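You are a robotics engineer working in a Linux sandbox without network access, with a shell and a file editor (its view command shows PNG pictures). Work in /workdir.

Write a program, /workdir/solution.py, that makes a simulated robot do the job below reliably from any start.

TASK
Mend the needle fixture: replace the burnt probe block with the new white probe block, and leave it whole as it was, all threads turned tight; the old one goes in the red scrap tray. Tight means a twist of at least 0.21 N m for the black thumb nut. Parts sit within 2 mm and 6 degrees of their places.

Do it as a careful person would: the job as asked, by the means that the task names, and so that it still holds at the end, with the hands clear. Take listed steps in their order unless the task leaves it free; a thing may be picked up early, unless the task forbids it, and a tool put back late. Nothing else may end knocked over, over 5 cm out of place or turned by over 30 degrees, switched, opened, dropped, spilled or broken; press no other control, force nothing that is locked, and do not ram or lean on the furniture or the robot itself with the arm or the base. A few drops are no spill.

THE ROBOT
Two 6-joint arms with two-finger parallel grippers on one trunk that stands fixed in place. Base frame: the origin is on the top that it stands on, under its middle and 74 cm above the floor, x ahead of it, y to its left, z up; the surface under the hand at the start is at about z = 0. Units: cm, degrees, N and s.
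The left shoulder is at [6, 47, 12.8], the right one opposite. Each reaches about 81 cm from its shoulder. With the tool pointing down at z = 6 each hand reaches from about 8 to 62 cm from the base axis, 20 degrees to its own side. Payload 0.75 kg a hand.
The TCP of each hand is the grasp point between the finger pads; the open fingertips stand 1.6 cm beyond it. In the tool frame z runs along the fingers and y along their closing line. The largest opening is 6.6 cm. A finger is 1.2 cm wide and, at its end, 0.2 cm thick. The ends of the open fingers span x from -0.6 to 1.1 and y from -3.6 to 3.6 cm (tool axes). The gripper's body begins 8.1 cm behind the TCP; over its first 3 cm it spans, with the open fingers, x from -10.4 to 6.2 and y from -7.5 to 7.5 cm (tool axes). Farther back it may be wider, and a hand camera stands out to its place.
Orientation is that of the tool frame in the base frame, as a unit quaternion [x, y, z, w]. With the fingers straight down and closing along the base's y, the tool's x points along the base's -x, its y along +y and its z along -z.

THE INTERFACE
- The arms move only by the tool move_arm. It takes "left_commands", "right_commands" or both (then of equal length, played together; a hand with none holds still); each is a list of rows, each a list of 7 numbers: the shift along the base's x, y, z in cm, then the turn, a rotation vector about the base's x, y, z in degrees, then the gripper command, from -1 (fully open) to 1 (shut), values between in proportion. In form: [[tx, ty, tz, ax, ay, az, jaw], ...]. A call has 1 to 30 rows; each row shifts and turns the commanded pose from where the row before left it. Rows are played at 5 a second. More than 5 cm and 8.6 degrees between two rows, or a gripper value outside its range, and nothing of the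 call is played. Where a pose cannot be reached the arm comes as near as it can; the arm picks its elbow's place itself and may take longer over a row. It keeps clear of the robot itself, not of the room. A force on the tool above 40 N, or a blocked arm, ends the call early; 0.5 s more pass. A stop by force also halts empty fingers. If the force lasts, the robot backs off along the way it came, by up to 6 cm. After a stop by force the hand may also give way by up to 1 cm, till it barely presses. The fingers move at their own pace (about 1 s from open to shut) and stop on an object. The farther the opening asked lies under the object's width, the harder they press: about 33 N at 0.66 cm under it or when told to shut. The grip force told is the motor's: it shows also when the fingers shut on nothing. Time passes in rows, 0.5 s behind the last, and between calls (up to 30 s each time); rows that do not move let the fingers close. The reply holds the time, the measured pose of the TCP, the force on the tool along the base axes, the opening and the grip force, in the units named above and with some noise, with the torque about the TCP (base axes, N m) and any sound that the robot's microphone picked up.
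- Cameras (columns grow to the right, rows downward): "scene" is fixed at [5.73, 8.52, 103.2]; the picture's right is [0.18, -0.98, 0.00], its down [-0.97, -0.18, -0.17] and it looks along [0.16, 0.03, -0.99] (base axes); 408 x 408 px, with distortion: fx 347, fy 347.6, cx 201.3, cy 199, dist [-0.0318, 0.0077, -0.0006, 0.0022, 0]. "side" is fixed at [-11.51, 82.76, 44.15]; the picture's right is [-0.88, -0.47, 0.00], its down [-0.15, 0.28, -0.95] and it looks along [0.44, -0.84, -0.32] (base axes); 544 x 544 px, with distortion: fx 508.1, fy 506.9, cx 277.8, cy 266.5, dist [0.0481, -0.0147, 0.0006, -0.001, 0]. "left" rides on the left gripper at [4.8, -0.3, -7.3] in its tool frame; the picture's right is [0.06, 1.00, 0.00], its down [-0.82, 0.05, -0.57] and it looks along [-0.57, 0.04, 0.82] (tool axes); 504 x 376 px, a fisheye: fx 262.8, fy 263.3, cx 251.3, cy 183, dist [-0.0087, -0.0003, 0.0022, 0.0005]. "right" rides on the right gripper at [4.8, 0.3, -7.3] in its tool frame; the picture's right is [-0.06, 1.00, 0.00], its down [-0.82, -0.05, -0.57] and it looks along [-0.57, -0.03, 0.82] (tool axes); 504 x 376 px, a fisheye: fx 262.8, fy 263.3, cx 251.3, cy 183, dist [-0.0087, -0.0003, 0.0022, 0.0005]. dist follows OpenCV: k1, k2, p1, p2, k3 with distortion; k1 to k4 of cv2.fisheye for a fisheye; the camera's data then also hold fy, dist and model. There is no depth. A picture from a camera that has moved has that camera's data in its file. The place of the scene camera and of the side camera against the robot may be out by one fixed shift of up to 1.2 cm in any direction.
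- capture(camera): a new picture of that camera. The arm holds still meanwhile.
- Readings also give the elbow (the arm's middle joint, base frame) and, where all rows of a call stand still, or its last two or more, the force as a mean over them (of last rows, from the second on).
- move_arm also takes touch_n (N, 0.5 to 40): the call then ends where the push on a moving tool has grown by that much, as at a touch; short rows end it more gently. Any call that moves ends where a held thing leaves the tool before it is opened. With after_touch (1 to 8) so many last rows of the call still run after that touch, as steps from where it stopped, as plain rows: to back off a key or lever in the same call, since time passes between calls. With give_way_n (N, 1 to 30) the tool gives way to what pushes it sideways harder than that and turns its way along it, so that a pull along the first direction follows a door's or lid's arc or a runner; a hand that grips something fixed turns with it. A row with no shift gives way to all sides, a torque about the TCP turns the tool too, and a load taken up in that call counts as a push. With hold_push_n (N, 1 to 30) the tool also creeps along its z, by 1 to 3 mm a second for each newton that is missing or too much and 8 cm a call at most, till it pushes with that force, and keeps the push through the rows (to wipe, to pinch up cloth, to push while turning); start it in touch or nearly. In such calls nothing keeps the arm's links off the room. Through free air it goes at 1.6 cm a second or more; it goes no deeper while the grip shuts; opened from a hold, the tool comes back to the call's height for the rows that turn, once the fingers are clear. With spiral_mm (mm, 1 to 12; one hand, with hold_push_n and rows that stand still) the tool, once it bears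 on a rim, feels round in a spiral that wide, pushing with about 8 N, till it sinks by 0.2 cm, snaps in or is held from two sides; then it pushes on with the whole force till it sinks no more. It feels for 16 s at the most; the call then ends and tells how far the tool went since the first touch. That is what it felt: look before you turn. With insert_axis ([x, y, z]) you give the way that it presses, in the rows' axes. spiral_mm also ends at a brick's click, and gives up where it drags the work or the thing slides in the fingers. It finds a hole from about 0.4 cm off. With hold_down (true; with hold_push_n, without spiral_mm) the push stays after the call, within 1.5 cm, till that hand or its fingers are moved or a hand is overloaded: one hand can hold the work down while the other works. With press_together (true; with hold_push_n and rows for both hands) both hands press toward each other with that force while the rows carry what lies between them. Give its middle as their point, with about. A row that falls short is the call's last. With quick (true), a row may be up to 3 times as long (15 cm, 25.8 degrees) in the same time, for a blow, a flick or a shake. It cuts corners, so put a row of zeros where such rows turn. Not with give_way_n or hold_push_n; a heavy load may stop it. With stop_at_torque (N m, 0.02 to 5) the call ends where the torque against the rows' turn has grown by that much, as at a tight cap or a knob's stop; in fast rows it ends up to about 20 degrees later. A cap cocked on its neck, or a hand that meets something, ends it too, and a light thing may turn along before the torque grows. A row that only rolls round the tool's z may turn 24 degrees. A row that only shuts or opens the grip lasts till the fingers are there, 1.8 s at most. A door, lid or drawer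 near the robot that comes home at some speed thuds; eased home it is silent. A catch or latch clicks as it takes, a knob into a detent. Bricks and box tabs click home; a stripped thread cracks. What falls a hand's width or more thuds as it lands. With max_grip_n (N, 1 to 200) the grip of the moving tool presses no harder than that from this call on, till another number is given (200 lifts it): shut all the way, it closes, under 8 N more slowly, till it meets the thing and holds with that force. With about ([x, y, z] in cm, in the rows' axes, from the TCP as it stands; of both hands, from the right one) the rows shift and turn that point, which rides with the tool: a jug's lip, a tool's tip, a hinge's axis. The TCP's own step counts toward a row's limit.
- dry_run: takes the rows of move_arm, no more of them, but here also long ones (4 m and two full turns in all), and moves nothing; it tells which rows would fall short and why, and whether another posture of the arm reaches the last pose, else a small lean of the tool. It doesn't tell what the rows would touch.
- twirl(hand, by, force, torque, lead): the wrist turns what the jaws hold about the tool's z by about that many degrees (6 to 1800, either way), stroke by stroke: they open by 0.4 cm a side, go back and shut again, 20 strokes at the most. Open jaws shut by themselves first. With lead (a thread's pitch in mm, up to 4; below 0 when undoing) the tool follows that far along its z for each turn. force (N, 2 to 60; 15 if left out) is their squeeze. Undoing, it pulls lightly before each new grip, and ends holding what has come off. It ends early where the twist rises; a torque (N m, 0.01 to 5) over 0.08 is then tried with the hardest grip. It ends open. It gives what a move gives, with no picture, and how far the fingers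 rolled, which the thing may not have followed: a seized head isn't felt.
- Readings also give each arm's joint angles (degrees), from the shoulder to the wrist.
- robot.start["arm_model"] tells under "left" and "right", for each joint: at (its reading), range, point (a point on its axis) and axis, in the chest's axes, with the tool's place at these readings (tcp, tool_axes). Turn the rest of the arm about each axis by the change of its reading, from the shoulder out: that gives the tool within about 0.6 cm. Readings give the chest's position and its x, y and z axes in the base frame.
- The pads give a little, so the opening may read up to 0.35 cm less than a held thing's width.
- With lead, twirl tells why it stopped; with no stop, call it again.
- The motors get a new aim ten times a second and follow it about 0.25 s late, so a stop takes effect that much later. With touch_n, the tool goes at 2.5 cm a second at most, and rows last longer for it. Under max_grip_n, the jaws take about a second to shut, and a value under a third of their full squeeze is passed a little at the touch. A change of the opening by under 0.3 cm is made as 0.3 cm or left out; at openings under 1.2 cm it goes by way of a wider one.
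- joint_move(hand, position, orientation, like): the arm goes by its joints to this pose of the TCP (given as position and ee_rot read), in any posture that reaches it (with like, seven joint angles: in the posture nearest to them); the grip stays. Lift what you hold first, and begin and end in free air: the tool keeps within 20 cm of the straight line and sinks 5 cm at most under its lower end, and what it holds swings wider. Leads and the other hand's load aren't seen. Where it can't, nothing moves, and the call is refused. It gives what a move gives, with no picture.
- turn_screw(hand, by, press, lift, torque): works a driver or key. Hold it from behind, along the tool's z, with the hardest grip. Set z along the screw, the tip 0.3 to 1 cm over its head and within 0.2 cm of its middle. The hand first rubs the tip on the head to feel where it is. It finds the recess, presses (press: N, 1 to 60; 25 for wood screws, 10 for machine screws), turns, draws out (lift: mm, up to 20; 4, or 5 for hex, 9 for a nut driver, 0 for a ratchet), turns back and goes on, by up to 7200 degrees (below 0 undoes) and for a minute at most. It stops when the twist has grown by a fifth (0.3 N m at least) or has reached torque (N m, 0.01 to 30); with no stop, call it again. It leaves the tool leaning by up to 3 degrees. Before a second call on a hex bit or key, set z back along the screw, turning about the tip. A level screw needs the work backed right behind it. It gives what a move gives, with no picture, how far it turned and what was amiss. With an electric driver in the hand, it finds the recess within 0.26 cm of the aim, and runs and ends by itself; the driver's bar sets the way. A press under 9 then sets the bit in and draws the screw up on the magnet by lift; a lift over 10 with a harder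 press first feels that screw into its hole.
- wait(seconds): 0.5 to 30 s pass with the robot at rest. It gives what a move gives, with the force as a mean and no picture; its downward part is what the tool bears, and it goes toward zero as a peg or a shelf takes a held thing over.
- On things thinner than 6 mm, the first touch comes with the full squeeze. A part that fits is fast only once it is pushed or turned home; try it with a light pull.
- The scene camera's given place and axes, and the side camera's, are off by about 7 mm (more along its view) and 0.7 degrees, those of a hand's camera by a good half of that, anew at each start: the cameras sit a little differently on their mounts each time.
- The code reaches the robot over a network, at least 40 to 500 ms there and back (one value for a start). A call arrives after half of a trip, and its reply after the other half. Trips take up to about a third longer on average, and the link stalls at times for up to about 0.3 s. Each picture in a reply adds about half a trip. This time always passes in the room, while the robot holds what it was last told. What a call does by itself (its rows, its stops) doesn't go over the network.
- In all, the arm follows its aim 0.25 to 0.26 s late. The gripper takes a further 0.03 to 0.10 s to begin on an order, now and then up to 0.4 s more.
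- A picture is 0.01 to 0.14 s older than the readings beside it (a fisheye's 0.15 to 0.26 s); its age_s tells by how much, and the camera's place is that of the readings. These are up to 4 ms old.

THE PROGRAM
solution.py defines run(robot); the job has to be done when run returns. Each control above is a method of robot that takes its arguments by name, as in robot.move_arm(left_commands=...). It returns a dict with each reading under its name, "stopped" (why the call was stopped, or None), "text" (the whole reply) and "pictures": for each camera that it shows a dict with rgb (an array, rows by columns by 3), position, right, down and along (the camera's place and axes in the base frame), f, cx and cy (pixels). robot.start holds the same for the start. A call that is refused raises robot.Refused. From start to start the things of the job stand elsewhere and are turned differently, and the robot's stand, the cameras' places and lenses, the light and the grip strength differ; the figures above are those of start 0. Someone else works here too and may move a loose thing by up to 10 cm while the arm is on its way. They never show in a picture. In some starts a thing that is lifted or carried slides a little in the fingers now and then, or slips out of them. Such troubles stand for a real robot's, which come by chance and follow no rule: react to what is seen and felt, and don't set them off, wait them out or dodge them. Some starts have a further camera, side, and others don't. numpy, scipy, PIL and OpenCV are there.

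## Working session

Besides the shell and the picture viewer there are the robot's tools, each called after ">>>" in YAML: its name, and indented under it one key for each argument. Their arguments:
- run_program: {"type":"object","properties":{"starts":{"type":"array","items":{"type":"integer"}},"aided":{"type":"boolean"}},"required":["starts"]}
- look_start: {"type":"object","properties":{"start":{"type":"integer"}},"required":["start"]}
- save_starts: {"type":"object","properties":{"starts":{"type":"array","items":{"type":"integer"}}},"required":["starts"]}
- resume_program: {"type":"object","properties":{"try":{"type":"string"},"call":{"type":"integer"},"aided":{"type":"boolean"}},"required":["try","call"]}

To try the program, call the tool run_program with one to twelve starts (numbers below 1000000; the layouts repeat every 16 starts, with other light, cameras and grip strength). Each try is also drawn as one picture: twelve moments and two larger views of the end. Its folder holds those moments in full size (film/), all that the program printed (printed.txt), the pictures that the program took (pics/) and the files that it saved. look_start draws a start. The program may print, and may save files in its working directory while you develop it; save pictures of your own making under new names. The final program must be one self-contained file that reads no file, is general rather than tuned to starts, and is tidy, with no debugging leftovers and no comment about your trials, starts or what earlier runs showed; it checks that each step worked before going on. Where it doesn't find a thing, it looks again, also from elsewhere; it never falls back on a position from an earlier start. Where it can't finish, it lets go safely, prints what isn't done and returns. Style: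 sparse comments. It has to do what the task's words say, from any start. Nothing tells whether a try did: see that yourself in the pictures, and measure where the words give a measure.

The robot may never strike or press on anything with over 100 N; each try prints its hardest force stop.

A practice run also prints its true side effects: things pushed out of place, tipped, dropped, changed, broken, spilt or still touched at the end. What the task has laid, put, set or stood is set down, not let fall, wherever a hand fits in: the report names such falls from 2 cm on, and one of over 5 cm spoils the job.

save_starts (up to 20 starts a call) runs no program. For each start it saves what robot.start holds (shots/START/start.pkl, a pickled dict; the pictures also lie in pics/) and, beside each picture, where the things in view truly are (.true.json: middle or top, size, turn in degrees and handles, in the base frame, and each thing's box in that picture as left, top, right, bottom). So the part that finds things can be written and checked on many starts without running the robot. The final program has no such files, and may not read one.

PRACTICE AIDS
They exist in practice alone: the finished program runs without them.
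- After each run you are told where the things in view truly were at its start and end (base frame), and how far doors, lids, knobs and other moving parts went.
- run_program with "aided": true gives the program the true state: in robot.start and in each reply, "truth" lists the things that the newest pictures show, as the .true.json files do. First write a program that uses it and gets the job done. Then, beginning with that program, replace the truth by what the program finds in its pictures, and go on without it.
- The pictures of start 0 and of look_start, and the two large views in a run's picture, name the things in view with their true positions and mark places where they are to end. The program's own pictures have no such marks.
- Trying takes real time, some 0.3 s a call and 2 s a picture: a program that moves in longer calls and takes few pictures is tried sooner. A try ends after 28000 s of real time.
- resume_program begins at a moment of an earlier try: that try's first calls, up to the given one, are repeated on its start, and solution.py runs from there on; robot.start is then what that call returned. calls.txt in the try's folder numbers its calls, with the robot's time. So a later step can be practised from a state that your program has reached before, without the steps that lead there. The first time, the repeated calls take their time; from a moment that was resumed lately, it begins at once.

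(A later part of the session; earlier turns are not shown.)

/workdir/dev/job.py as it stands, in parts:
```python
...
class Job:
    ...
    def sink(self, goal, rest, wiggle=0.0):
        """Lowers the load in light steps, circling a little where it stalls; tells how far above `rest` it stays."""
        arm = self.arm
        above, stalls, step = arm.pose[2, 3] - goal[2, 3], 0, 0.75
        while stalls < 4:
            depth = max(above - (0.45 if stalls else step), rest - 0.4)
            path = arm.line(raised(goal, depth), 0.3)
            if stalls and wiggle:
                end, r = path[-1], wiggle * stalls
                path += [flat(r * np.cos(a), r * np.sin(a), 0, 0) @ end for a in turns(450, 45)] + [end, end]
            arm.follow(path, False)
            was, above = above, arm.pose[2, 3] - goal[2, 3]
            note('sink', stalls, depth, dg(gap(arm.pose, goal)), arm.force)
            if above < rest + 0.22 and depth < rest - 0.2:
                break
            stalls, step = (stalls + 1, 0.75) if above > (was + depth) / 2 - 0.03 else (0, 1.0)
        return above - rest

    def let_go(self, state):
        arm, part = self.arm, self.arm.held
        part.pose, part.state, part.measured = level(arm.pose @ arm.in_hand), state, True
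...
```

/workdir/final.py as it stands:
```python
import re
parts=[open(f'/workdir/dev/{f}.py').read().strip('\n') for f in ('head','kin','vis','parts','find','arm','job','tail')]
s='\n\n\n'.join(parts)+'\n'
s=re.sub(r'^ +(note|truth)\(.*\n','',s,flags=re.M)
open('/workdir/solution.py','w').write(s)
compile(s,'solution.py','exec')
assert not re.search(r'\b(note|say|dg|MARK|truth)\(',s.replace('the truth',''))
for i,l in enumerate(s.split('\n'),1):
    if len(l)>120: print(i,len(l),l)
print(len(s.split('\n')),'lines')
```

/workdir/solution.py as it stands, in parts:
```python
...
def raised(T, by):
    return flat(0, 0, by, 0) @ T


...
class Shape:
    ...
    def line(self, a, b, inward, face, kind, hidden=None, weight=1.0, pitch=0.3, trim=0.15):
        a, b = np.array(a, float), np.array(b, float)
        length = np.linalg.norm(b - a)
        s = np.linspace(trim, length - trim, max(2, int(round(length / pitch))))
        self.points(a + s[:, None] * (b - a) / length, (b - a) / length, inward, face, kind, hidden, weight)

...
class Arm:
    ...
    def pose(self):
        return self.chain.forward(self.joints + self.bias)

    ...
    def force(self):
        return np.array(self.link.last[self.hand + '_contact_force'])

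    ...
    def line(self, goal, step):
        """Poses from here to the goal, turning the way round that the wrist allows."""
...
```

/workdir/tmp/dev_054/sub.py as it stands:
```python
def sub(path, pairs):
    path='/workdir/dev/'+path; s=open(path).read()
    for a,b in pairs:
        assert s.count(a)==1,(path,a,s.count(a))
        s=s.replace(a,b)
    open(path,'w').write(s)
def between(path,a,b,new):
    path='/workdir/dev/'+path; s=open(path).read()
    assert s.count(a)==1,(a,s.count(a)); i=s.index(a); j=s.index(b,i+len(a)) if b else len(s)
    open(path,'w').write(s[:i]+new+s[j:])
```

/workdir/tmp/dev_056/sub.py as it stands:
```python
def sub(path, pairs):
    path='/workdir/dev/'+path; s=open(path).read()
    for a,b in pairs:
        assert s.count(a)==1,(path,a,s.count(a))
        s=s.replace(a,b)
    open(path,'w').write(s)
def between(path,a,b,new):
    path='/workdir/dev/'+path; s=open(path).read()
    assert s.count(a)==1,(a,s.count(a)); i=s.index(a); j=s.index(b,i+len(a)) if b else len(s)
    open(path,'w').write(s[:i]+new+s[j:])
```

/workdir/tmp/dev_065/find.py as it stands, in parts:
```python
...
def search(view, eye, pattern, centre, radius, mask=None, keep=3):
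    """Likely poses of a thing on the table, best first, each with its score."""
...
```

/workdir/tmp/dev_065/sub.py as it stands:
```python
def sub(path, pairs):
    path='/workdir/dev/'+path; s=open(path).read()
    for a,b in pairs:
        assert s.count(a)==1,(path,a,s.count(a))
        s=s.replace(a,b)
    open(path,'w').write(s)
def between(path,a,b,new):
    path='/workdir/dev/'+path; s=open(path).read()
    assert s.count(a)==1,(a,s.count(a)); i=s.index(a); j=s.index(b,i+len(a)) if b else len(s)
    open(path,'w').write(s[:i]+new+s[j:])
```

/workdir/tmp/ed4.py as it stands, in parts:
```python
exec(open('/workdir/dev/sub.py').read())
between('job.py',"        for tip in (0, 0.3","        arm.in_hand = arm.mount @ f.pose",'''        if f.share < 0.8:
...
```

```bash
cd /workdir && cat > tmp/stalls.py <<'E'
import glob,re
import numpy as np
for f in sorted(glob.glob('runs/0[4-7]*/notes.txt')):
    L=[l for l in open(f)]
    S=[(i,l) for i,l in enumerate(L) if re.search(r'\] sink ',l)]
    for k,(i,l) in enumerate(S):
        m=re.search(r'sink (\d) (\S+) \[(.*?)\] \[(.*?)\]',l)
        if m and int(m[1])>0:
            p=re.search(r'sink (\d) (\S+) \[(.*?)\] \[(.*?)\]',S[k-1][1])
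            print(f.split('/')[1], m[1], 'prev depth',p[2],'above',p[3].split()[2],'F',p[4].split()[2],'| depth',m[2],'above',m[3].split()[2],'F',m[4].split()[2])
E
python3 tmp/stalls.py | awk '{print}' | tail -70
```

```text
042_start183 3 prev depth 0.32 above 0.67 F 1.4 | depth 0.22 above 0.58 F 7.7
042_start183 1 prev depth 0.12 above 0.97 F 0.6 | depth 0.52 above 0.94 F -0.3
042_start183 2 prev depth 0.52 above 0.94 F -0.3 | depth 0.49 above 0.75 F -0.3
042_start183 3 prev depth 0.49 above 0.75 F -0.3 | depth 0.30 above 0.2 F -1.1
042_start185 1 prev depth 0.10 above 1.05 F 22.3 | depth 0.60 above 1.05 F 7.9
042_start185 2 prev depth 0.60 above 1.05 F 7.9 | depth 0.60 above 0.97 F 5.6
042_start185 3 prev depth 0.60 above 0.97 F 5.6 | depth 0.52 above 0.96 F 4.3
043_start190 1 prev depth 0.00 above 0.67 F 17.6 | depth 0.22 above 0.63 F 13.7
043_start190 2 prev depth 0.22 above 0.63 F 13.7 | depth 0.18 above 0.62 F 13.2
043_start190 3 prev depth 0.18 above 0.62 F 13.2 | depth 0.17 above 0.61 F 15.7
043_start191 1 prev depth -0.14 above 0.54 F 14.7 | depth 0.09 above 0.55 F -0.3
043_start191 2 prev depth 0.09 above 0.55 F -0.3 | depth 0.10 above 0.53 F -1.5
043_start191 3 prev depth 0.10 above 0.53 F -1.5 | depth 0.08 above 0.54 F -1.1
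043_start191 1 prev depth -0.10 above 0.88 F 16.1 | depth 0.43 above 0.92 F -2.5
043_start191 2 prev depth 0.43 above 0.92 F -2.5 | depth 0.47 above 0.91 F 2.7
043_start191 3 prev depth 0.47 above 0.91 F 2.7 | depth 0.46 above 0.9 F -0.1
043_start191 1 prev depth 0.08 above 1.05 F 18.6 | depth 0.60 above 1.11 F 3.4
043_start191 2 prev depth 0.60 above 1.11 F 3.4 | depth 0.66 above 1.16 F -0.7
043_start191 3 prev depth 0.66 above 1.16 F -0.7 | depth 0.71 above 0.94 F -0.6
043_start191 1 prev depth -0.08 above 0.91 F 17.3 | depth 0.46 above 0.92 F -0.8
043_start191 2 prev depth 0.46 above 0.92 F -0.8 | depth 0.47 above 0.92 F -1.1
043_start191 3 prev depth 0.47 above 0.92 F -1.1 | depth 0.47 above 0.93 F 1.9
043_start191 1 prev depth 3.65 above 4. F 1.9 | depth 3.55 above 3.73 F -1.8
043_start191 1 prev depth 0.85 above 1.3 F 13. | depth 0.85 above 1.29 F 3.2
043_start191 2 prev depth 0.85 above 1.29 F 3.2 | depth 0.84 above 0.69 F -0.4
044_start193 1 prev depth 3.57 above 4.02 F 4.1 | depth 3.57 above 4.02 F 2.1
044_start193 2 prev depth 3.57 above 4.02 F 2.1 | depth 3.57 above 4.03 F -1.9
044_start193 3 prev depth 3.57 above 4.03 F -1.9 | depth 3.58 above 3.89 F -1.9
044_start195 1 prev depth 0.95 above 1.34 F 8.9 | depth 0.89 above 1.02 F 0.9
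044_start196 1 prev depth 3.51 above 3.96 F 7.6 | depth 3.51 above 3.49 F -1.7
044_start197 1 prev depth 3.50 above 3.89 F -2.1 | depth 3.44 above 3.6 F -2.
046_start199 1 prev depth 3.38 above 3.77 F -0.9 | depth 3.32 above 3.55 F -1.
046_start199 2 prev depth 3.32 above 3.55 F -1. | depth 3.10 above 3.02 F -2.8
047_start216 1 prev depth 3.48 above 3.87 F 5.4 | depth 3.42 above 3.5 F -4.7
047_start217 1 prev depth 3.48 above 4.01 F 15.7 | depth 3.56 above 3.62 F -1.9
047_start219 1 prev depth 3.53 above 3.97 F 9.9 | depth 3.52 above 3.99 F 2.1
047_start219 2 prev depth 3.52 above 3.99 F 2.1 | depth 3.54 above 3.99 F 1.5
047_start219 3 prev depth 3.54 above 3.99 F 1.5 | depth 3.54 above 3.57 F -2.5
047_start223 1 prev depth 1.90 above 2.38 F 0.9 | depth 1.93 above 2.22 F -2.6
047_start223 2 prev depth 1.93 above 2.22 F -2.6 | depth 1.77 above 1.73 F -2.6
047_start223 1 prev depth -0.40 above 0.29 F 2.6 | depth -0.16 above 0.1 F -3.4
047_start223 2 prev depth -0.16 above 0.1 F -3.4 | depth -0.35 above 0.04 F 0.1
048_start225 1 prev depth 3.59 above 4.05 F 12.8 | depth 3.60 above 4.05 F 0.3
048_start225 2 prev depth 3.60 above 4.05 F 0.3 | depth 3.60 above 3.53 F -0.4
059_start314 1 prev depth 3.40 above 3.89 F 13. | depth 3.44 above 3.46 F -2.7
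059_start314 1 prev depth 1.02 above 1.49 F 4.4 | depth 1.04 above 0.85 F 1.2
064_start15 1 prev depth 3.73 above 4.08 F 1.5 | depth 3.63 above 3.59 F -4.5
064_start4 1 prev depth 0.81 above 1.42 F 15.1 | depth 0.97 above 1.14 F -0.3
064_start4 1 prev depth 0.98 above 1.45 F -0.3 | depth 1.00 above 0.86 F -0.7
068_start11 1 prev depth 3.47 above 3.98 F 12.2 | depth 3.53 above 4. F 0.1
068_start11 2 prev depth 3.53 above 4. F 0.1 | depth 3.55 above 4.01 F 1.7
068_start11 3 prev depth 3.55 above 4.01 F 1.7 | depth 3.56 above 4. F 0.6
068_start11 1 prev depth 2.22 above 2.96 F 17.8 | depth 2.51 above 2.99 F -1.7
068_start11 2 prev depth 2.51 above 2.99 F -1.7 | depth 2.54 above 2.53 F -2.8
068_start11 1 prev depth 0.06 above 0.65 F 7.4 | depth 0.20 above 0.36 F -2.3
068_start3 1 prev depth 0.00 above 0.67 F 1.7 | depth 0.22 above 0.14 F -0.1
068_start3 1 prev depth 0.35 above 1.27 F 17. | depth 0.82 above 1.26 F 1.1
068_start3 2 prev depth 0.82 above 1.26 F 1.1 | depth 0.81 above 1.24 F 2.5
068_start3 3 prev depth 0.81 above 1.24 F 2.5 | depth 0.79 above 1.26 F 3.3
068_start3 1 prev depth 0.35 above 1.28 F 15. | depth 0.83 above 1.25 F 1.9
068_start3 2 prev depth 0.83 above 1.25 F 1.9 | depth 0.80 above 1.25 F 3.6
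068_start3 3 prev depth 0.80 above 1.25 F 3.6 | depth 0.80 above 0.86 F 0.1
070_start15 1 prev depth 3.49 above 4.02 F 1.9 | depth 3.57 above 3.73 F -2.5
070_start29 1 prev depth -0.28 above 0.64 F 17.4 | depth 0.19 above 0.15 F 0.8
071_start340 1 prev depth 1.50 above 2.12 F -1.5 | depth 1.67 above 2.15 F 1.9
071_start340 2 prev depth 1.67 above 2.15 F 1.9 | depth 1.70 above 2.13 F 0.2
071_start340 3 prev depth 1.70 above 2.13 F 0.2 | depth 1.68 above 2.13 F 0.2
071_start340 1 prev depth -0.25 above 0.57 F 0.9 | depth 0.12 above 0.42 F 0.3
071_start340 2 prev depth 0.12 above 0.42 F 0.3 | depth -0.03 above 0.39 F 0.5
071_start340 3 prev depth -0.03 above 0.39 F 0.5 | depth -0.06 above 0.3 F 1.
```

```bash
cd /workdir && python3 - <<'E'
exec(open('/workdir/dev/sub.py').read())
sub('job.py',[('''        above, stalls, step = arm.pose[2, 3] - goal[2, 3], 0, 0.75
''','''        above, stalls, step, lag = arm.pose[2, 3] - goal[2, 3], 0, 0.75, 0.0
'''),
('''            path = arm.line(raised(goal, depth), 0.3)
            if stalls and wiggle:''','''            path = arm.line(raised(goal, depth - lag), 0.3)
            if stalls and wiggle:'''),
('''0.03 else (0, 1.0)
''','''0.03 else (0, 1.0)
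            # a stall without a push comes from the joints' friction
            if stalls and not wiggle and arm.force[2] < 4:
                lag = min(lag + 0.25, 0.6)
''')])
E
./mk.sh && sed -i 's/^STOP = .*/STOP = 2/' solution.py && grep -n "^STOP" solution.py; sed -n 25,42p runs/071_start340/notes.txt | cut -c1-170
```

```text
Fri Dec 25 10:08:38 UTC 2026
2166:STOP = 2
[18 45] followed right 11 37 38 [ 0.04  0.07  0.13  0.55 -0.15  0.09]
[19 45] small white block 110 0.94 [ 26.62 -15.6    0.07 126.57   0.98]
[20 48] followed right 6 37 38 [-0.12 -0.13  0.09  0.33 -0.03 -0.03]
[21 49] followed right 2 37 38 [-0.16 -0.23 -0.24 -0.35 -0.07  0.47]
[22 51] followed right 2 37 38 [-0.16 -0.2  -0.24 -0.45 -0.01  0.22]
[23 51] small white block 114 0.98 [ 26.7  -15.68  -0.01 126.01   0.8 ]
[24 53] followed right 3 37 38 [ 0.09 -0.    0.26  0.25 -0.14 -0.05]
[25 54] followed right 2 37 38 [ 0.07 -0.02  0.09  0.19  0.01 -0.46]
[26 54] small white block 103 0.92 [ 26.75 -15.67  -0.06 126.23   0.81]
[28 58] followed right 3 37 38 [-0.21 -0.2  -0.81 -0.96  0.86  0.12]
[29 58] held 74 0.94 [-0.04 -0.   -0.07  0.   -0.   -0.05]
[30 58] spot white block 13.42 [10.    9.    0.   50.87  0.  ]
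[31 63] followed right 18 37 56 [ 0.02 -0.21 -2.69 -2.09 -0.14 -0.05]
[32 63] held 68 0.86 [-0.06 -0.01  0.03  0.   -0.   -0.1 ]
[32 63] red 0.00
[33 65] followed right 2 56 56 [-0.02  0.13  1.33  1.1   0.05 -0.13]
[34 66] followed right 2 56 56 [ 0.04  0.23  1.25  1.35  0.04 -0.24]
[35 68] followed right 3 56 56 [-0.06  0.11  0.62  0.84  0.06 -0.13]
```

>>> run_program:
  starts: [340]
  aided: true

```text
start 340: the program ran to its end; ended at 87 s after 45 calls; force stops 0; side effects: none; picture: runs/072_start340/film.png
truly, at the start (base frame, cm): needle fixture middle [33.9, 5.7, 3.5], turned -92.0 degrees; blue probe block middle [33.8, 10.8, 3.9], turned -92.0 degrees; white probe block middle [26.7, -15.9, 2.1], turned -54.0 degrees; yellow probe block middle [33.4, 0.8, 3.9], turned -92.0 degrees; green guide plate middle [33.6, 5.8, 4.3], turned -92.0 degrees; black thumb nut middle [34.0, 14.6, 6.4], turned -92.0 degrees; black thumb nut middle [33.2, -3.0, 6.4], turned -92.0 degrees; burnt probe block middle [33.6, 5.8, 3.9], turned -92.0 degrees; red scrap tray top [19.1, -2.9, 0.4], turned 69.0 degrees; fixture leaflet middle [53.8, 6.8, 13.3], turned -88.0 degrees; red scrap tray middle [19.1, -2.9, 1.4], turned 69.0 degrees
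truly, at the end (base frame, cm): needle fixture middle [33.9, 5.7, 3.5], turned -92.0 degrees; blue probe block middle [33.8, 10.8, 3.9], turned -92.0 degrees; white probe block middle [11.9, 7.6, 2.1], turned -114.0 degrees; yellow probe block middle [33.4, 0.8, 3.9], turned -92.0 degrees; green guide plate middle [33.6, 5.8, 4.3], turned -92.0 degrees; black thumb nut middle [34.0, 14.6, 6.4], turned -92.0 degrees; black thumb nut middle [33.2, -3.0, 6.4], turned -92.0 degrees; burnt probe block middle [33.6, 5.8, 3.9], turned -92.0 degrees; red scrap tray top [19.1, -2.9, 0.4], turned 69.0 degrees; needle bin middle [63.5, 47.0, 3.0], turned -90.0 degrees; red scrap tray middle [19.1, -2.9, 1.4], turned 69.0 degrees
elbow -48.51 48.4
ALL DONE [11.9  7.8] [18.8 -2.7] [33.6  6. ]
```

```bash
cd /workdir && sed -n 34,70p runs/072_start340/notes.txt | cut -c1-170; cat runs/072_start340/printed.txt | tail
```

```text
[27 56] small white block 102 0.91 [ 26.73 -15.72  -0.07 126.4    0.24]
[29 60] followed right 3 37 38 [-0.12  0.04 -0.42 -0.25  0.49  0.02]
[30 60] held 75 0.92 [ 0.05 -0.01  0.03  0.   -0.   -0.04]
[31 60] spot white block 13.35 [12.    8.    0.   66.07  0.  ]
[32 65] followed right 18 37 55 [-0.07  0.19 -1.25 -1.06  0.06  0.  ]
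[33 65] tipped 0.80 0.99
[33 65] held 77 0.99 [-0.12 -0.    0.44 -0.07 -4.61  0.11]
[33 65] red 0.00
[34 67] followed right 2 55 55 [ 0.01 -0.06 -0.22 -0.04  0.05  0.1 ]
[35 69] followed right 3 55 55 [-0.05 -0.24 -0.06  0.23 -0.2   0.1 ]
[35 69] sink 0 0.03 [-0.05 -0.24 -0.03  0.23 -0.2   0.1 ] [0.5 2.8 0.5]
[36 70] followed right 2 55 55 [-0.06 -0.25  0.2   0.23 -0.2   0.  ]
[36 70] sink 0 -0.25 [-0.06 -0.25 -0.05  0.23 -0.2   0.  ] [-1.1 -2.4 -1.3]
[38 73] followed right 2 55 55 [ 0.08  0.05  0.38  0.7  -0.22 -0.3 ]
[38 73] lift [ 0.08  0.05  1.18  0.7  -0.22 -0.3 ] [0.2 6.4 0.2]
[39 74] followed right 2 55 55 [-0.   -0.24 -0.43  0.    0.02  0.06]
[39 74] lift [-0.   -0.24  1.17  0.    0.02  0.06] [ 0.   1.  -0.2]
[40 76] followed right 3 55 55 [ 0.01 -0.16 -0.19 -0.5  -0.01  0.16]
[40 76] lift [ 0.01 -0.16  2.21 -0.5  -0.01  0.16] [-0.3 -4.5 -1.3]
[41 78] followed right 3 55 55 [-0.09  0.01  0.15 -0.21  0.2   0.  ]
[41 78] lift [-0.09  0.01  3.35 -0.21  0.2   0.  ] [ 0.3 -0.1 -2.3]
[42 79] followed right 2 55 55 [-0.    0.02  0.11 -0.05  0.17  0.15]
[42 79] lift [-0.    0.02  4.11 -0.05  0.17  0.15] [ 0.4  0.1 -2.2]
[43 79] small white block 116 1.00 [11.89  7.81 -0.19 66.48  0.91]
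MARK 2 call 43
[44 82] followed right 5 55 55 [-0.06  0.17  0.89  0.94 -0.29 -0.18]
[45 87] followed right 22 55 22 [-0.3  -0.26  0.3   0.25 -0.67  0.08]
elbow -48.51 48.4
ALL DONE [11.9  7.8] [18.8 -2.7] [33.6  6. ]
```

```bash
cd /workdir && python3 final.py && cp solution.py tmp/final_j.py && rm -rf tmp/dev_072 && cp -r dev tmp/dev_072 && python3 -c "import solution; print('ok')" && grep -n "note\|truth\|DROPS\|STOP\b\|pickle\|open(" solution.py | head
```

```text
1923 lines
ok
4:and to the load in the fingers, which also shows how far the arms' readings lie from the truth. Every step is checked
639:    """One arm: keeps track of its commanded pose and of how far its readings lie from the truth."""
```

>>> run_program:
  starts: [337,350,351,352,353,354,355,356,357,358,359,360]

```text
start 337: the program ran to its end; ended at 793 s after 455 calls; force stops 0; side effects: none; picture: runs/073_start337/film.png
truly, at the start (base frame, cm): needle fixture middle [35.0, 8.2, 3.5], turned -101.0 degrees; blue probe block middle [35.5, 13.2, 3.9], turned -101.0 degrees; white probe block middle [13.5, -23.6, 2.1], turned -180.0 degrees; yellow probe block middle [33.7, 3.4, 3.9], turned -101.0 degrees; green guide plate middle [34.6, 8.3, 4.3], turned -101.0 degrees; black thumb nut middle [36.2, 16.9, 6.4], turned -101.0 degrees; black thumb nut middle [33.0, -0.4, 6.4], turned -101.0 degrees; burnt probe block middle [34.6, 8.3, 3.9], turned -101.0 degrees; red scrap tray top [17.7, -8.1, 0.4], turned -162.0 degrees; red scrap tray middle [17.7, -8.1, 1.4], turned -162.0 degrees; fixture leaflet middle [59.4, -4.6, 13.3], turned -90.0 degrees
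truly, at the end (base frame, cm): needle fixture middle [34.8, 8.2, 3.5], turned -100.0 degrees; blue probe block middle [35.3, 13.2, 3.9], turned -100.0 degrees; white probe block middle [34.5, 8.3, 3.9], turned 80.0 degrees; yellow probe block middle [33.5, 3.4, 3.9], turned -100.0 degrees; green guide plate middle [34.4, 8.3, 4.3], turned -100.0 degrees; black thumb nut middle [36.0, 16.9, 6.4], turned 81.0 degrees; black thumb nut middle [32.9, -0.4, 6.4], turned 19.0 degrees; burnt probe block middle [17.8, -8.1, 2.5], turned -72.0 degrees; red scrap tray top [17.7, -8.1, 0.4], turned -162.0 degrees; needle bin middle [63.5, 52.0, 3.0], turned -90.0 degrees; red scrap tray middle [17.7, -8.1, 1.4], turned -162.0 degrees
nut tightened to 0.39 N m as read
nut tightened to 0.39 N m as read
The fixture is mended.

start 350: the program ran to its end; ended at 715 s after 438 calls; force stops 0; side effects: none; picture: runs/073_start350/film.png
truly, at the start (base frame, cm): needle fixture middle [28.9, 15.3, 3.5], turned -131.0 degrees; blue probe block middle [31.9, 19.3, 3.9], turned -131.0 degrees; white probe block middle [26.5, -18.7, 2.1], turned -132.0 degrees; yellow probe block middle [25.4, 11.7, 3.9], turned -131.0 degrees; green guide plate middle [28.7, 15.5, 4.3], turned -131.0 degrees; black thumb nut middle [34.4, 22.2, 6.4], turned -131.0 degrees; black thumb nut middle [22.9, 8.8, 6.4], turned -131.0 degrees; burnt probe block middle [28.7, 15.5, 3.9], turned -131.0 degrees; red scrap tray top [10.3, -16.3, 0.4], turned 69.0 degrees; fixture leaflet middle [53.6, 4.3, 13.3], turned -84.0 degrees; red scrap tray middle [10.3, -16.3, 1.4], turned 69.0 degrees
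truly, at the end (base frame, cm): needle fixture middle [28.6, 15.6, 3.5], turned -130.0 degrees; blue probe block middle [31.6, 19.6, 3.9], turned -130.0 degrees; white probe block middle [28.4, 15.8, 3.9], turned -130.0 degrees; yellow probe block middle [25.1, 12.0, 3.9], turned -130.0 degrees; green guide plate middle [28.3, 15.7, 4.3], turned -130.0 degrees; black thumb nut middle [34.0, 22.6, 6.4], turned -170.0 degrees; black thumb nut middle [22.7, 9.1, 6.4], turned -150.0 degrees; burnt probe block middle [10.2, -16.8, 2.5], turned -111.0 degrees; red scrap tray top [10.3, -16.3, 0.4], turned 69.0 degrees; red scrap tray middle [10.3, -16.3, 1.4], turned 69.0 degrees; needle bin middle [58.5, 57.0, 3.0], turned -90.0 degrees
nut tightened to 0.44 N m as read
nut tightened to 0.37 N m as read
The fixture is mended.

start 351: the program ran to its end; ended at 798 s after 418 calls; force stops 0; side effects: none; picture: runs/073_start351/film.png
truly, at the start (base frame, cm): needle fixture middle [34.4, -3.1, 3.5], turned -94.0 degrees; blue probe block middle [34.3, 2.0, 3.9], turned -94.0 degrees; white probe block middle [4.7, -11.4, 2.1], turned -160.0 degrees; yellow probe block middle [33.7, -8.0, 3.9], turned -94.0 degrees; green guide plate middle [34.0, -3.0, 4.3], turned -94.0 degrees; black thumb nut middle [34.6, 5.8, 6.4], turned -94.0 degrees; black thumb nut middle [33.5, -11.8, 6.4], turned -94.0 degrees; burnt probe block middle [34.0, -3.0, 3.9], turned -94.0 degrees; red scrap tray top [17.8, -6.1, 0.4], turned -121.0 degrees; fixture leaflet middle [60.7, -2.9, 13.3], turned -89.0 degrees; red scrap tray middle [17.8, -6.1, 1.4], turned -121.0 degrees
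truly, at the end (base frame, cm): needle fixture middle [33.9, -3.1, 3.5], turned -94.0 degrees; blue probe block middle [33.9, 1.9, 3.9], turned -94.0 degrees; white probe block middle [33.5, -3.1, 3.9], turned -94.0 degrees; yellow probe block middle [33.2, -8.1, 3.9], turned -94.0 degrees; green guide plate middle [33.6, -3.0, 4.3], turned -95.0 degrees; black thumb nut middle [34.2, 5.7, 6.4], turned 37.0 degrees; black thumb nut middle [32.9, -11.9, 6.4], turned 57.0 degrees; burnt probe block middle [17.4, -6.4, 2.5], turned -122.0 degrees; red scrap tray top [17.9, -6.1, 0.4], turned -121.0 degrees; needle bin middle [63.5, 42.0, 3.0], turned -90.0 degrees; red scrap tray middle [17.9, -6.1, 1.4], turned -121.0 degrees
nut tightened to 0.37 N m as read
nut tightened to 0.39 N m as read
The fixture is mended.

start 352: the program ran to its end; ended at 1113 s after 606 calls; force stops 0; side effects: none; picture: runs/073_start352/film.png
truly, at the start (base frame, cm): needle fixture middle [28.0, 20.5, 3.5], turned -90.0 degrees; blue probe block middle [27.7, 25.5, 3.9], turned -90.0 degrees; white probe block middle [20.7, 0.4, 2.1], turned -17.0 degrees; yellow probe block middle [27.7, 15.5, 3.9], turned -90.0 degrees; green guide plate middle [27.7, 20.5, 4.3], turned -90.0 degrees; black thumb nut middle [27.7, 29.3, 6.4], turned -90.0 degrees; black thumb nut middle [27.7, 11.7, 6.4], turned -90.0 degrees; burnt probe block middle [27.7, 20.5, 3.9], turned -90.0 degrees; red scrap tray top [21.9, -22.4, 0.4], turned -136.0 degrees; fixture leaflet middle [51.0, 3.0, 13.3], turned -94.0 degrees; red scrap tray middle [21.9, -22.4, 1.4], turned -136.0 degrees
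truly, at the end (base frame, cm): needle fixture middle [28.0, 20.5, 3.5], turned -90.0 degrees; blue probe block middle [27.7, 25.5, 3.9], turned -90.0 degrees; white probe block middle [20.7, 0.4, 2.1], turned -17.0 degrees; yellow probe block middle [27.6, 15.5, 3.9], turned -90.0 degrees; green guide plate middle [39.0, 37.0, 1.3], turned -15.0 degrees; black thumb nut middle [12.0, 20.0, 0.8], turned -42.0 degrees; black thumb nut middle [4.0, 16.3, 0.8], turned 9.0 degrees; burnt probe block middle [26.7, 20.0, 5.1], turned -88.0 degrees; red scrap tray top [21.9, -22.4, 0.4], turned -136.0 degrees; red scrap tray middle [21.9, -22.4, 1.4], turned -136.0 degrees; needle bin middle [58.5, 57.0, 3.0], turned -90.0 degrees
stopped in row 7 (left hand): the held thing left the tool; the commanded pose is now the measured one
the burnt block is not to be seen
the burnt block is not to be seen
the burnt block is not to be seen
the burnt block is not to be seen
the burnt block is not to be seen
Not done: scrap the burnt block, fit the white block, put the plate back, tighten a nut, tighten a nut

start 353: the program ran to its end; ended at 987 s after 459 calls; force stops 0; side effects: none; picture: runs/073_start353/film.png
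truly, at the start (base frame, cm): needle fixture middle [35.0, 8.2, 3.5], turned -101.0 degrees; blue probe block middle [35.5, 13.2, 3.9], turned -101.0 degrees; white probe block middle [13.5, -23.6, 2.1], turned -180.0 degrees; yellow probe block middle [33.7, 3.4, 3.9], turned -101.0 degrees; green guide plate middle [34.6, 8.3, 4.3], turned -101.0 degrees; black thumb nut middle [36.2, 16.9, 6.4], turned -101.0 degrees; black thumb nut middle [33.0, -0.4, 6.4], turned -101.0 degrees; burnt probe block middle [34.6, 8.3, 3.9], turned -101.0 degrees; red scrap tray top [17.7, -8.1, 0.4], turned -162.0 degrees; red scrap tray middle [17.7, -8.1, 1.4], turned -162.0 degrees; fixture leaflet middle [59.4, -4.6, 13.3], turned -90.0 degrees
truly, at the end (base frame, cm): needle fixture middle [34.8, 8.1, 3.5], turned -101.0 degrees; blue probe block middle [35.4, 13.1, 3.9], turned -101.0 degrees; white probe block middle [34.5, 8.2, 3.9], turned 79.0 degrees; yellow probe block middle [33.4, 3.3, 3.9], turned -101.0 degrees; green guide plate middle [34.5, 8.2, 4.3], turned -101.0 degrees; black thumb nut middle [36.2, 16.8, 6.4], turned -31.0 degrees; black thumb nut middle [32.7, -0.4, 6.4], turned 46.0 degrees; burnt probe block middle [17.5, -8.1, 2.5], turned -72.0 degrees; red scrap tray top [17.7, -8.1, 0.4], turned -162.0 degrees; needle bin middle [63.5, 52.0, 3.0], turned -90.0 degrees; red scrap tray middle [17.7, -8.1, 1.4], turned -162.0 degrees
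the thumb nut is not where it was
nut tightened to 0.45 N m as read
nut tightened to 0.39 N m as read
The fixture is mended.

start 354: the program ran to its end; ended at 860 s after 441 calls; force stops 0; side effects: none; picture: runs/073_start354/film.png
truly, at the start (base frame, cm): needle fixture middle [31.6, 3.8, 3.5], turned -90.0 degrees; blue probe block middle [31.3, 8.8, 3.9], turned -90.0 degrees; white probe block middle [24.2, -23.4, 2.1], turned 140.0 degrees; yellow probe block middle [31.3, -1.2, 3.9], turned -90.0 degrees; green guide plate middle [31.3, 3.8, 4.3], turned -90.0 degrees; black thumb nut middle [31.3, 12.6, 6.4], turned -90.0 degrees; black thumb nut middle [31.3, -5.0, 6.4], turned -90.0 degrees; burnt probe block middle [31.3, 3.8, 3.9], turned -90.0 degrees; red scrap tray top [13.7, -6.3, 0.4], turned -112.0 degrees; fixture leaflet middle [55.7, -12.8, 13.3], turned -106.0 degrees; red scrap tray middle [13.7, -6.3, 1.4], turned -112.0 degrees
truly, at the end (base frame, cm): needle fixture middle [31.3, 3.8, 3.5], turned -91.0 degrees; blue probe block middle [31.0, 8.8, 3.9], turned -91.0 degrees; white probe block middle [30.9, 3.8, 3.9], turned 89.0 degrees; yellow probe block middle [30.9, -1.2, 3.9], turned -91.0 degrees; green guide plate middle [30.9, 3.8, 4.3], turned -91.0 degrees; black thumb nut middle [31.0, 12.6, 6.4], turned 98.0 degrees; black thumb nut middle [30.8, -5.0, 6.4], turned 34.0 degrees; burnt probe block middle [13.6, -6.2, 2.5], turned -22.0 degrees; red scrap tray top [13.7, -6.3, 0.4], turned -112.0 degrees; needle bin middle [63.5, 42.0, 3.0], turned -90.0 degrees; fixture leaflet middle [55.7, -12.8, 13.3], turned -106.0 degrees; red scrap tray middle [13.7, -6.3, 1.4], turned -112.0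 degrees
nut tightened to 0.37 N m as read
nut tightened to 0.38 N m as read
The fixture is mended.

start 355: the program ran to its end; ended at 758 s after 454 calls; force stops 0; side effects: none; picture: runs/073_start355/film.png
truly, at the start (base frame, cm): needle fixture middle [30.1, 7.6, 3.5], turned -97.0 degrees; blue probe block middle [30.3, 12.6, 3.9], turned -97.0 degrees; white probe block middle [17.9, -17.5, 2.1], turned -36.0 degrees; yellow probe block middle [29.1, 2.6, 3.9], turned -97.0 degrees; green guide plate middle [29.7, 7.6, 4.3], turned -97.0 degrees; black thumb nut middle [30.8, 16.3, 6.4], turned -97.0 degrees; black thumb nut middle [28.7, -1.1, 6.4], turned -97.0 degrees; burnt probe block middle [29.7, 7.6, 3.9], turned -97.0 degrees; red scrap tray top [3.0, -12.2, 0.4], turned -2.0 degrees; fixture leaflet middle [51.0, 1.0, 13.3], turned -97.0 degrees; red scrap tray middle [3.0, -12.2, 1.4], turned -2.0 degrees
truly, at the end (base frame, cm): needle fixture middle [30.0, 7.6, 3.5], turned -96.0 degrees; blue probe block middle [30.1, 12.6, 3.9], turned -96.0 degrees; white probe block middle [29.6, 7.6, 3.9], turned -97.0 degrees; yellow probe block middle [29.0, 2.7, 3.9], turned -96.0 degrees; green guide plate middle [29.5, 7.6, 4.3], turned -96.0 degrees; black thumb nut middle [30.6, 16.4, 6.4], turned 71.0 degrees; black thumb nut middle [28.6, -1.1, 6.4], turned 38.0 degrees; burnt probe block middle [3.0, -13.4, 2.5], turned -2.0 degrees; red scrap tray top [3.0, -12.2, 0.4], turned -2.0 degrees; needle bin middle [58.5, 47.0, 3.0], turned -90.0 degrees; red scrap tray middle [3.0, -12.2, 1.4], turned -2.0 degrees
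nut tightened to 0.40 N m as read
the thumb nut is not where it was
nut tightened to 0.37 N m as read
The fixture is mended.

start 356: the program ran to its end; ended at 754 s after 441 calls; force stops 0; side effects: none; picture: runs/073_start356/film.png
truly, at the start (base frame, cm): needle fixture middle [33.9, 5.7, 3.5], turned -92.0 degrees; blue probe block middle [33.8, 10.7, 3.9], turned -92.0 degrees; white probe block middle [26.6, -15.9, 2.1], turned -54.0 degrees; yellow probe block middle [33.4, 0.8, 3.9], turned -92.0 degrees; green guide plate middle [33.6, 5.8, 4.3], turned -92.0 degrees; black thumb nut middle [34.0, 14.5, 6.4], turned -92.0 degrees; black thumb nut middle [33.2, -3.0, 6.4], turned -92.0 degrees; burnt probe block middle [33.6, 5.8, 3.9], turned -92.0 degrees; red scrap tray top [19.1, -2.9, 0.4], turned 69.0 degrees; fixture leaflet middle [53.8, 6.8, 13.3], turned -88.0 degrees; red scrap tray middle [19.1, -2.9, 1.4], turned 69.0 degrees
truly, at the end (base frame, cm): needle fixture middle [33.7, 5.8, 3.5], turned -93.0 degrees; blue probe block middle [33.6, 10.8, 3.9], turned -93.0 degrees; white probe block middle [33.4, 5.8, 3.9], turned -93.0 degrees; yellow probe block middle [33.1, 0.8, 3.9], turned -93.0 degrees; green guide plate middle [33.4, 5.8, 4.3], turned -93.0 degrees; black thumb nut middle [33.8, 14.6, 6.4], turned 104.0 degrees; black thumb nut middle [32.9, -3.0, 6.4], turned 62.0 degrees; burnt probe block middle [19.0, -2.9, 2.5], turned -111.0 degrees; red scrap tray top [19.1, -2.9, 0.4], turned 69.0 degrees; needle bin middle [63.5, 47.0, 3.0], turned -90.0 degrees; red scrap tray middle [19.1, -2.9, 1.4], turned 69.0 degrees; fixture leaflet middle [53.8, 6.8, 13.3], turned -88.0 degrees
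nut tightened to 0.39 N m as read
nut tightened to 0.40 N m as read
The fixture is mended.

start 357: the program ran to its end; ended at 808 s after 512 calls; force stops 0; side effects: none; picture: runs/073_start357/film.png
truly, at the start (base frame, cm): needle fixture middle [34.2, 1.5, 3.5], turned -98.0 degrees; blue probe block middle [34.5, 6.5, 3.9], turned -98.0 degrees; white probe block middle [32.5, -21.9, 2.1], turned 46.0 degrees; yellow probe block middle [33.1, -3.4, 3.9], turned -98.0 degrees; green guide plate middle [33.8, 1.5, 4.3], turned -98.0 degrees; black thumb nut middle [35.0, 10.3, 6.4], turned -98.0 degrees; black thumb nut middle [32.6, -7.2, 6.4], turned -98.0 degrees; burnt probe block middle [33.8, 1.5, 3.9], turned -98.0 degrees; red scrap tray top [15.9, -15.3, 0.4], turned -125.0 degrees; fixture leaflet middle [54.7, -8.0, 13.3], turned -89.0 degrees; red scrap tray middle [15.9, -15.3, 1.4], turned -125.0 degrees
truly, at the end (base frame, cm): needle fixture middle [34.1, 1.7, 3.5], turned -98.0 degrees; blue probe block middle [34.4, 6.7, 3.9], turned -98.0 degrees; white probe block middle [33.7, 1.8, 3.9], turned 82.0 degrees; yellow probe block middle [33.1, -3.2, 3.9], turned -98.0 degrees; green guide plate middle [33.7, 1.8, 4.3], turned -98.0 degrees; black thumb nut middle [34.9, 10.5, 6.4], turned 97.0 degrees; black thumb nut middle [32.5, -7.0, 6.4], turned 52.0 degrees; burnt probe block middle [15.8, -15.5, 2.5], turned -35.0 degrees; red scrap tray top [16.0, -15.3, 0.4], turned -125.0 degrees; needle bin middle [58.5, 42.0, 3.0], turned -90.0 degrees; red scrap tray middle [16.0, -15.3, 1.4], turned -125.0 degrees; fixture leaflet middle [54.7, -8.0, 13.3], turned -89.0 degrees
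nut tightened to 0.40 N m as read
nut tightened to 0.39 N m as read
The fixture is mended.

start 358: the program ran to its end; ended at 800 s after 467 calls; force stops 0; side effects: none; picture: runs/073_start358/film.png
truly, at the start (base frame, cm): needle fixture middle [22.2, 13.4, 3.5], turned -104.0 degrees; blue probe block middle [23.0, 18.3, 3.9], turned -104.0 degrees; white probe block middle [26.6, -12.3, 2.1], turned 66.0 degrees; yellow probe block middle [20.6, 8.6, 3.9], turned -104.0 degrees; green guide plate middle [21.8, 13.5, 4.3], turned -104.0 degrees; black thumb nut middle [23.9, 22.0, 6.4], turned -104.0 degrees; black thumb nut middle [19.8, 4.9, 6.4], turned -104.0 degrees; burnt probe block middle [21.8, 13.5, 3.9], turned -104.0 degrees; red scrap tray top [10.0, -13.9, 0.4], turned 94.0 degrees; fixture leaflet middle [46.1, -9.8, 13.3], turned -78.0 degrees; red scrap tray middle [10.0, -13.9, 1.4], turned 94.0 degrees; needle bin middle [58.5, 47.0, 3.0], turned -90.0 degrees
truly, at the end (base frame, cm): needle fixture middle [21.7, 13.6, 3.5], turned -103.0 degrees; blue probe block middle [22.5, 18.5, 3.9], turned -103.0 degrees; white probe block middle [21.3, 13.7, 3.9], turned 77.0 degrees; yellow probe block middle [20.2, 8.8, 3.9], turned -103.0 degrees; green guide plate middle [21.3, 13.7, 4.3], turned -103.0 degrees; black thumb nut middle [23.4, 22.2, 6.4], turned 142.0 degrees; black thumb nut middle [19.3, 5.1, 6.4], turned 84.0 degrees; burnt probe block middle [9.8, -15.7, 2.5], turned -176.0 degrees; red scrap tray top [10.0, -13.9, 0.4], turned 94.0 degrees; needle bin middle [58.5, 47.0, 3.0], turned -90.0 degrees; fixture leaflet middle [46.1, -9.8, 13.3], turned -78.0 degrees; red scrap tray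 middle [10.0, -13.9, 1.4], turned 94.0 degrees
nut tightened to 0.40 N m as read
nut tightened to 0.45 N m as read
The fixture is mended.

start 359: the program ran to its end; ended at 805 s after 432 calls; force stops 0; side effects: none; picture: runs/073_start359/film.png
truly, at the start (base frame, cm): needle fixture middle [36.6, 2.5, 3.5], turned -85.0 degrees; blue probe block middle [35.8, 7.4, 3.9], turned -85.0 degrees; white probe block middle [26.5, -13.2, 2.1], turned 135.0 degrees; yellow probe block middle [36.7, -2.5, 3.9], turned -85.0 degrees; green guide plate middle [36.3, 2.5, 4.3], turned -85.0 degrees; black thumb nut middle [35.4, 11.2, 6.4], turned -85.0 degrees; black thumb nut middle [37.1, -6.3, 6.4], turned -85.0 degrees; burnt probe block middle [36.3, 2.5, 3.9], turned -85.0 degrees; red scrap tray top [14.3, 0.5, 0.4], turned -13.0 degrees; fixture leaflet middle [60.1, -8.8, 13.3], turned -89.0 degrees; red scrap tray middle [14.3, 0.5, 1.4], turned -13.0 degrees
truly, at the end (base frame, cm): needle fixture middle [36.3, 2.4, 3.5], turned -85.0 degrees; blue probe block middle [35.6, 7.4, 3.9], turned -85.0 degrees; white probe block middle [36.0, 2.4, 3.9], turned -85.0 degrees; yellow probe block middle [36.4, -2.6, 3.9], turned -85.0 degrees; green guide plate middle [35.9, 2.5, 4.3], turned -85.0 degrees; black thumb nut middle [35.2, 11.2, 6.4], turned 26.0 degrees; black thumb nut middle [36.7, -6.4, 6.4], turned 47.0 degrees; burnt probe block middle [16.8, 0.3, 2.5], turned -103.0 degrees; red scrap tray top [14.3, 0.5, 0.4], turned -13.0 degrees; needle bin middle [63.5, 52.0, 3.0], turned -90.0 degrees
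nut tightened to 0.46 N m as read
nut tightened to 0.37 N m as read
The fixture is mended.

start 360: the program ran to its end; ended at 689 s after 411 calls; force stops 0; side effects: none; picture: runs/073_start360/film.png
truly, at the start (base frame, cm): needle fixture middle [35.8, 15.1, 3.5], turned -102.0 degrees; blue probe block middle [36.5, 20.1, 3.9], turned -102.0 degrees; white probe block middle [20.4, -5.5, 2.1], turned -49.0 degrees; yellow probe block middle [34.3, 10.3, 3.9], turned -102.0 degrees; green guide plate middle [35.4, 15.2, 4.3], turned -102.0 degrees; black thumb nut middle [37.3, 23.8, 6.4], turned -102.0 degrees; black thumb nut middle [33.5, 6.6, 6.4], turned -102.0 degrees; burnt probe block middle [35.4, 15.2, 3.9], turned -102.0 degrees; red scrap tray top [15.8, 8.2, 0.4], turned 94.0 degrees; red scrap tray middle [15.8, 8.2, 1.4], turned 94.0 degrees; fixture leaflet middle [56.9, 6.4, 13.3], turned -85.0 degrees; needle bin middle [63.5, 57.0, 3.0], turned -90.0 degrees
truly, at the end (base frame, cm): needle fixture middle [35.5, 15.3, 3.5], turned -103.0 degrees; blue probe block middle [36.3, 20.3, 3.9], turned -103.0 degrees; white probe block middle [35.2, 15.5, 3.9], turned -103.0 degrees; yellow probe block middle [34.1, 10.5, 3.9], turned -103.0 degrees; green guide plate middle [35.2, 15.5, 4.3], turned -103.0 degrees; black thumb nut middle [37.1, 24.0, 6.4], turned 88.0 degrees; black thumb nut middle [33.3, 6.8, 6.4], turned -116.0 degrees; burnt probe block middle [15.7, 8.3, 2.5], turned -86.0 degrees; red scrap tray top [15.8, 8.2, 0.4], turned 94.0 degrees; red scrap tray middle [15.8, 8.2, 1.4], turned 94.0 degrees; needle bin middle [63.5, 57.0, 3.0], turned -90.0 degrees
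nut tightened to 0.42 N m as read
nut tightened to 0.46 N m as read
The fixture is mended.
```

```bash
cd /workdir && grep -n "left the tool" -B14 -A14 runs/073_start352/calls.txt | cut -c1-220; ls runs/073_start352/pics | wc -l; cat tmp/mont.py
```

```text
430
import sys,glob
from PIL import Image, ImageDraw
run=sys.argv[1]; ns=sys.argv[2:]
W=Image.new('RGB',(504*3,376*((len(ns)+2)//3)))
for i,n in enumerate(ns):
    f=glob.glob(f'/workdir/runs/{run}/pics/{int(n):03d}_*.png')[0]
    im=Image.open(f).convert('RGB'); im.thumbnail((504,376)); ImageDraw.Draw(im).text((5,5),n,fill=(255,255,0)); W.paste(im,((i%3)*504,(i//3)*376))
W.save('/workdir/tmp/a.png')
```

View /workdir/runs/073_start352/film.png

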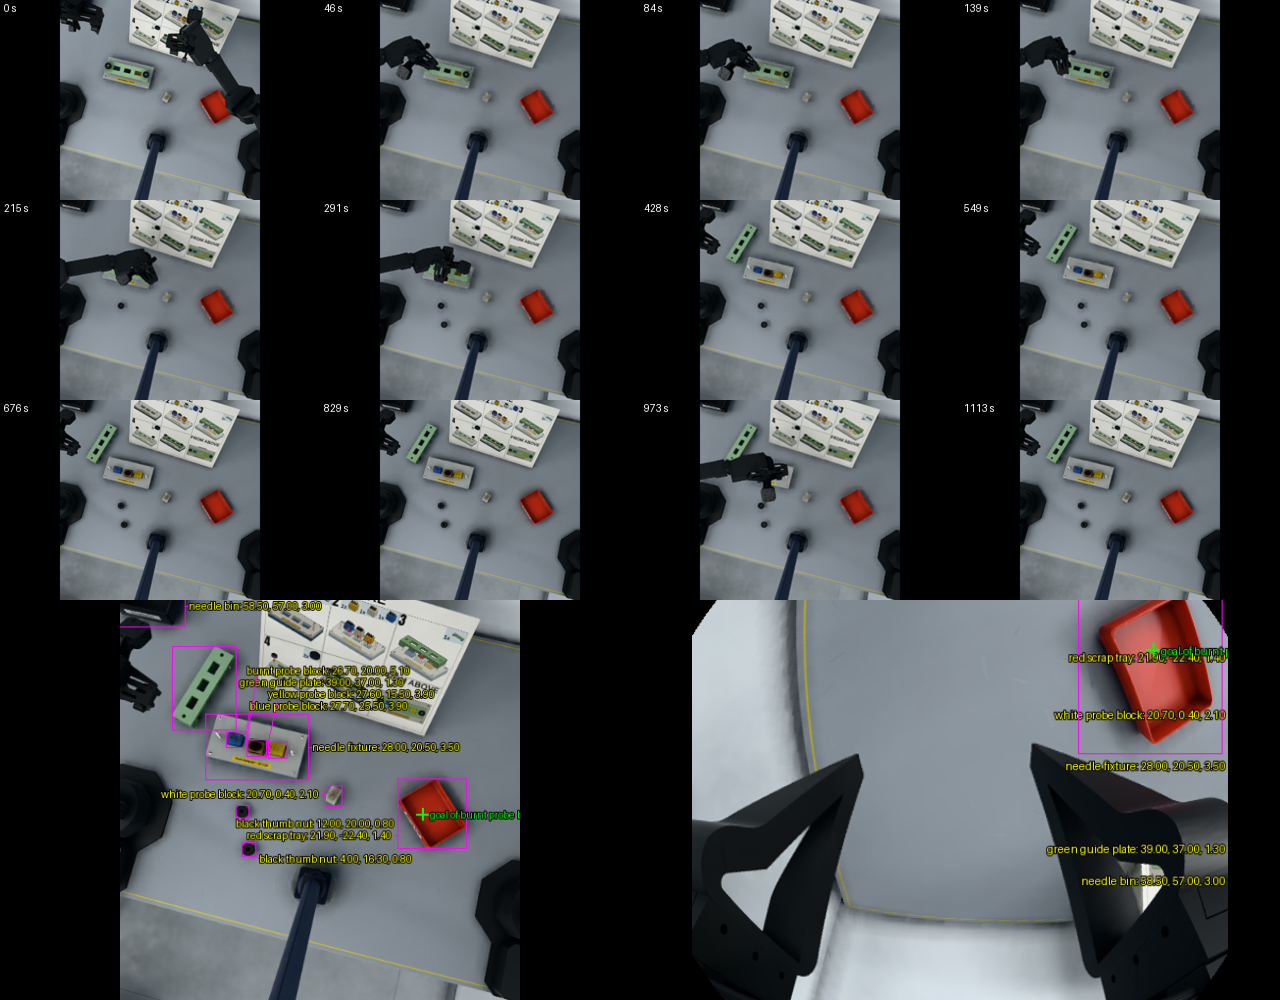

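```bash
cd /workdir && sed -n 1,3p runs/073_start352/calls.txt | cut -c1-200; awk '$0 ~ /^(22[0-9]|23[0-9]|24[0-9]|25[0-9])/' runs/073_start352/calls.txt | cut -c1-200; ls runs/073_start352/pics | grep png | sed -n 50,80p | tr '\n' ' '
```

```text
1 3.6 s move_arm
2 8.9 s move_arm
3 9.0 s capture
220 368.2 s move_arm
221 368.3 s capture
222 370.5 s move_arm
223 370.6 s capture
224 372.6 s move_arm
225 372.7 s capture
226 375.7 s move_arm
227 379.4 s move_arm
228 379.4 s capture
229 383.1 s move_arm
230 386.9 s move_arm
231 386.9 s capture
232 388.7 s move_arm
233 388.8 s capture
234 393.1 s move_arm
235 395.3 s move_arm
236 395.4 s capture
237 397.6 s move_arm
238 397.6 s capture
239 399.1 s move_arm
240 399.2 s capture
241 401.6 s move_arm
242 401.6 s capture
243 404.7 s move_arm
244 408.5 s move_arm
245 408.6 s capture
246 411.0 s move_arm
247 411.1 s capture
248 413.3 s move_arm
249 413.4 s capture
250 415.4 s move_arm
251 415.4 s capture
252 418.1 s move_arm
253 422.9 s move_arm
254 422.9 s capture
255 427.8 s move_arm
256 431.6 s move_arm
257 431.6 s capture
258 436.5 s move_arm
259 441.1 s move_arm
237_left.png 238_scene.png 243_left.png 245_left.png 249_left.png 251_scene.png 253_left.png 255_left.png 257_left.png 259_left.png 262_right.png 266_left.png 268_left.png 271_right.png 273_right.png 275_right.png 277_right.png 281_left.png 283_left.png 285_left.png 287_left.png 290_right.png 294_left.png 297_right.png 299_right.png 301_right.png 305_left.png 307_left.png 309_left.png 311_left.png 313_left.png 
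```

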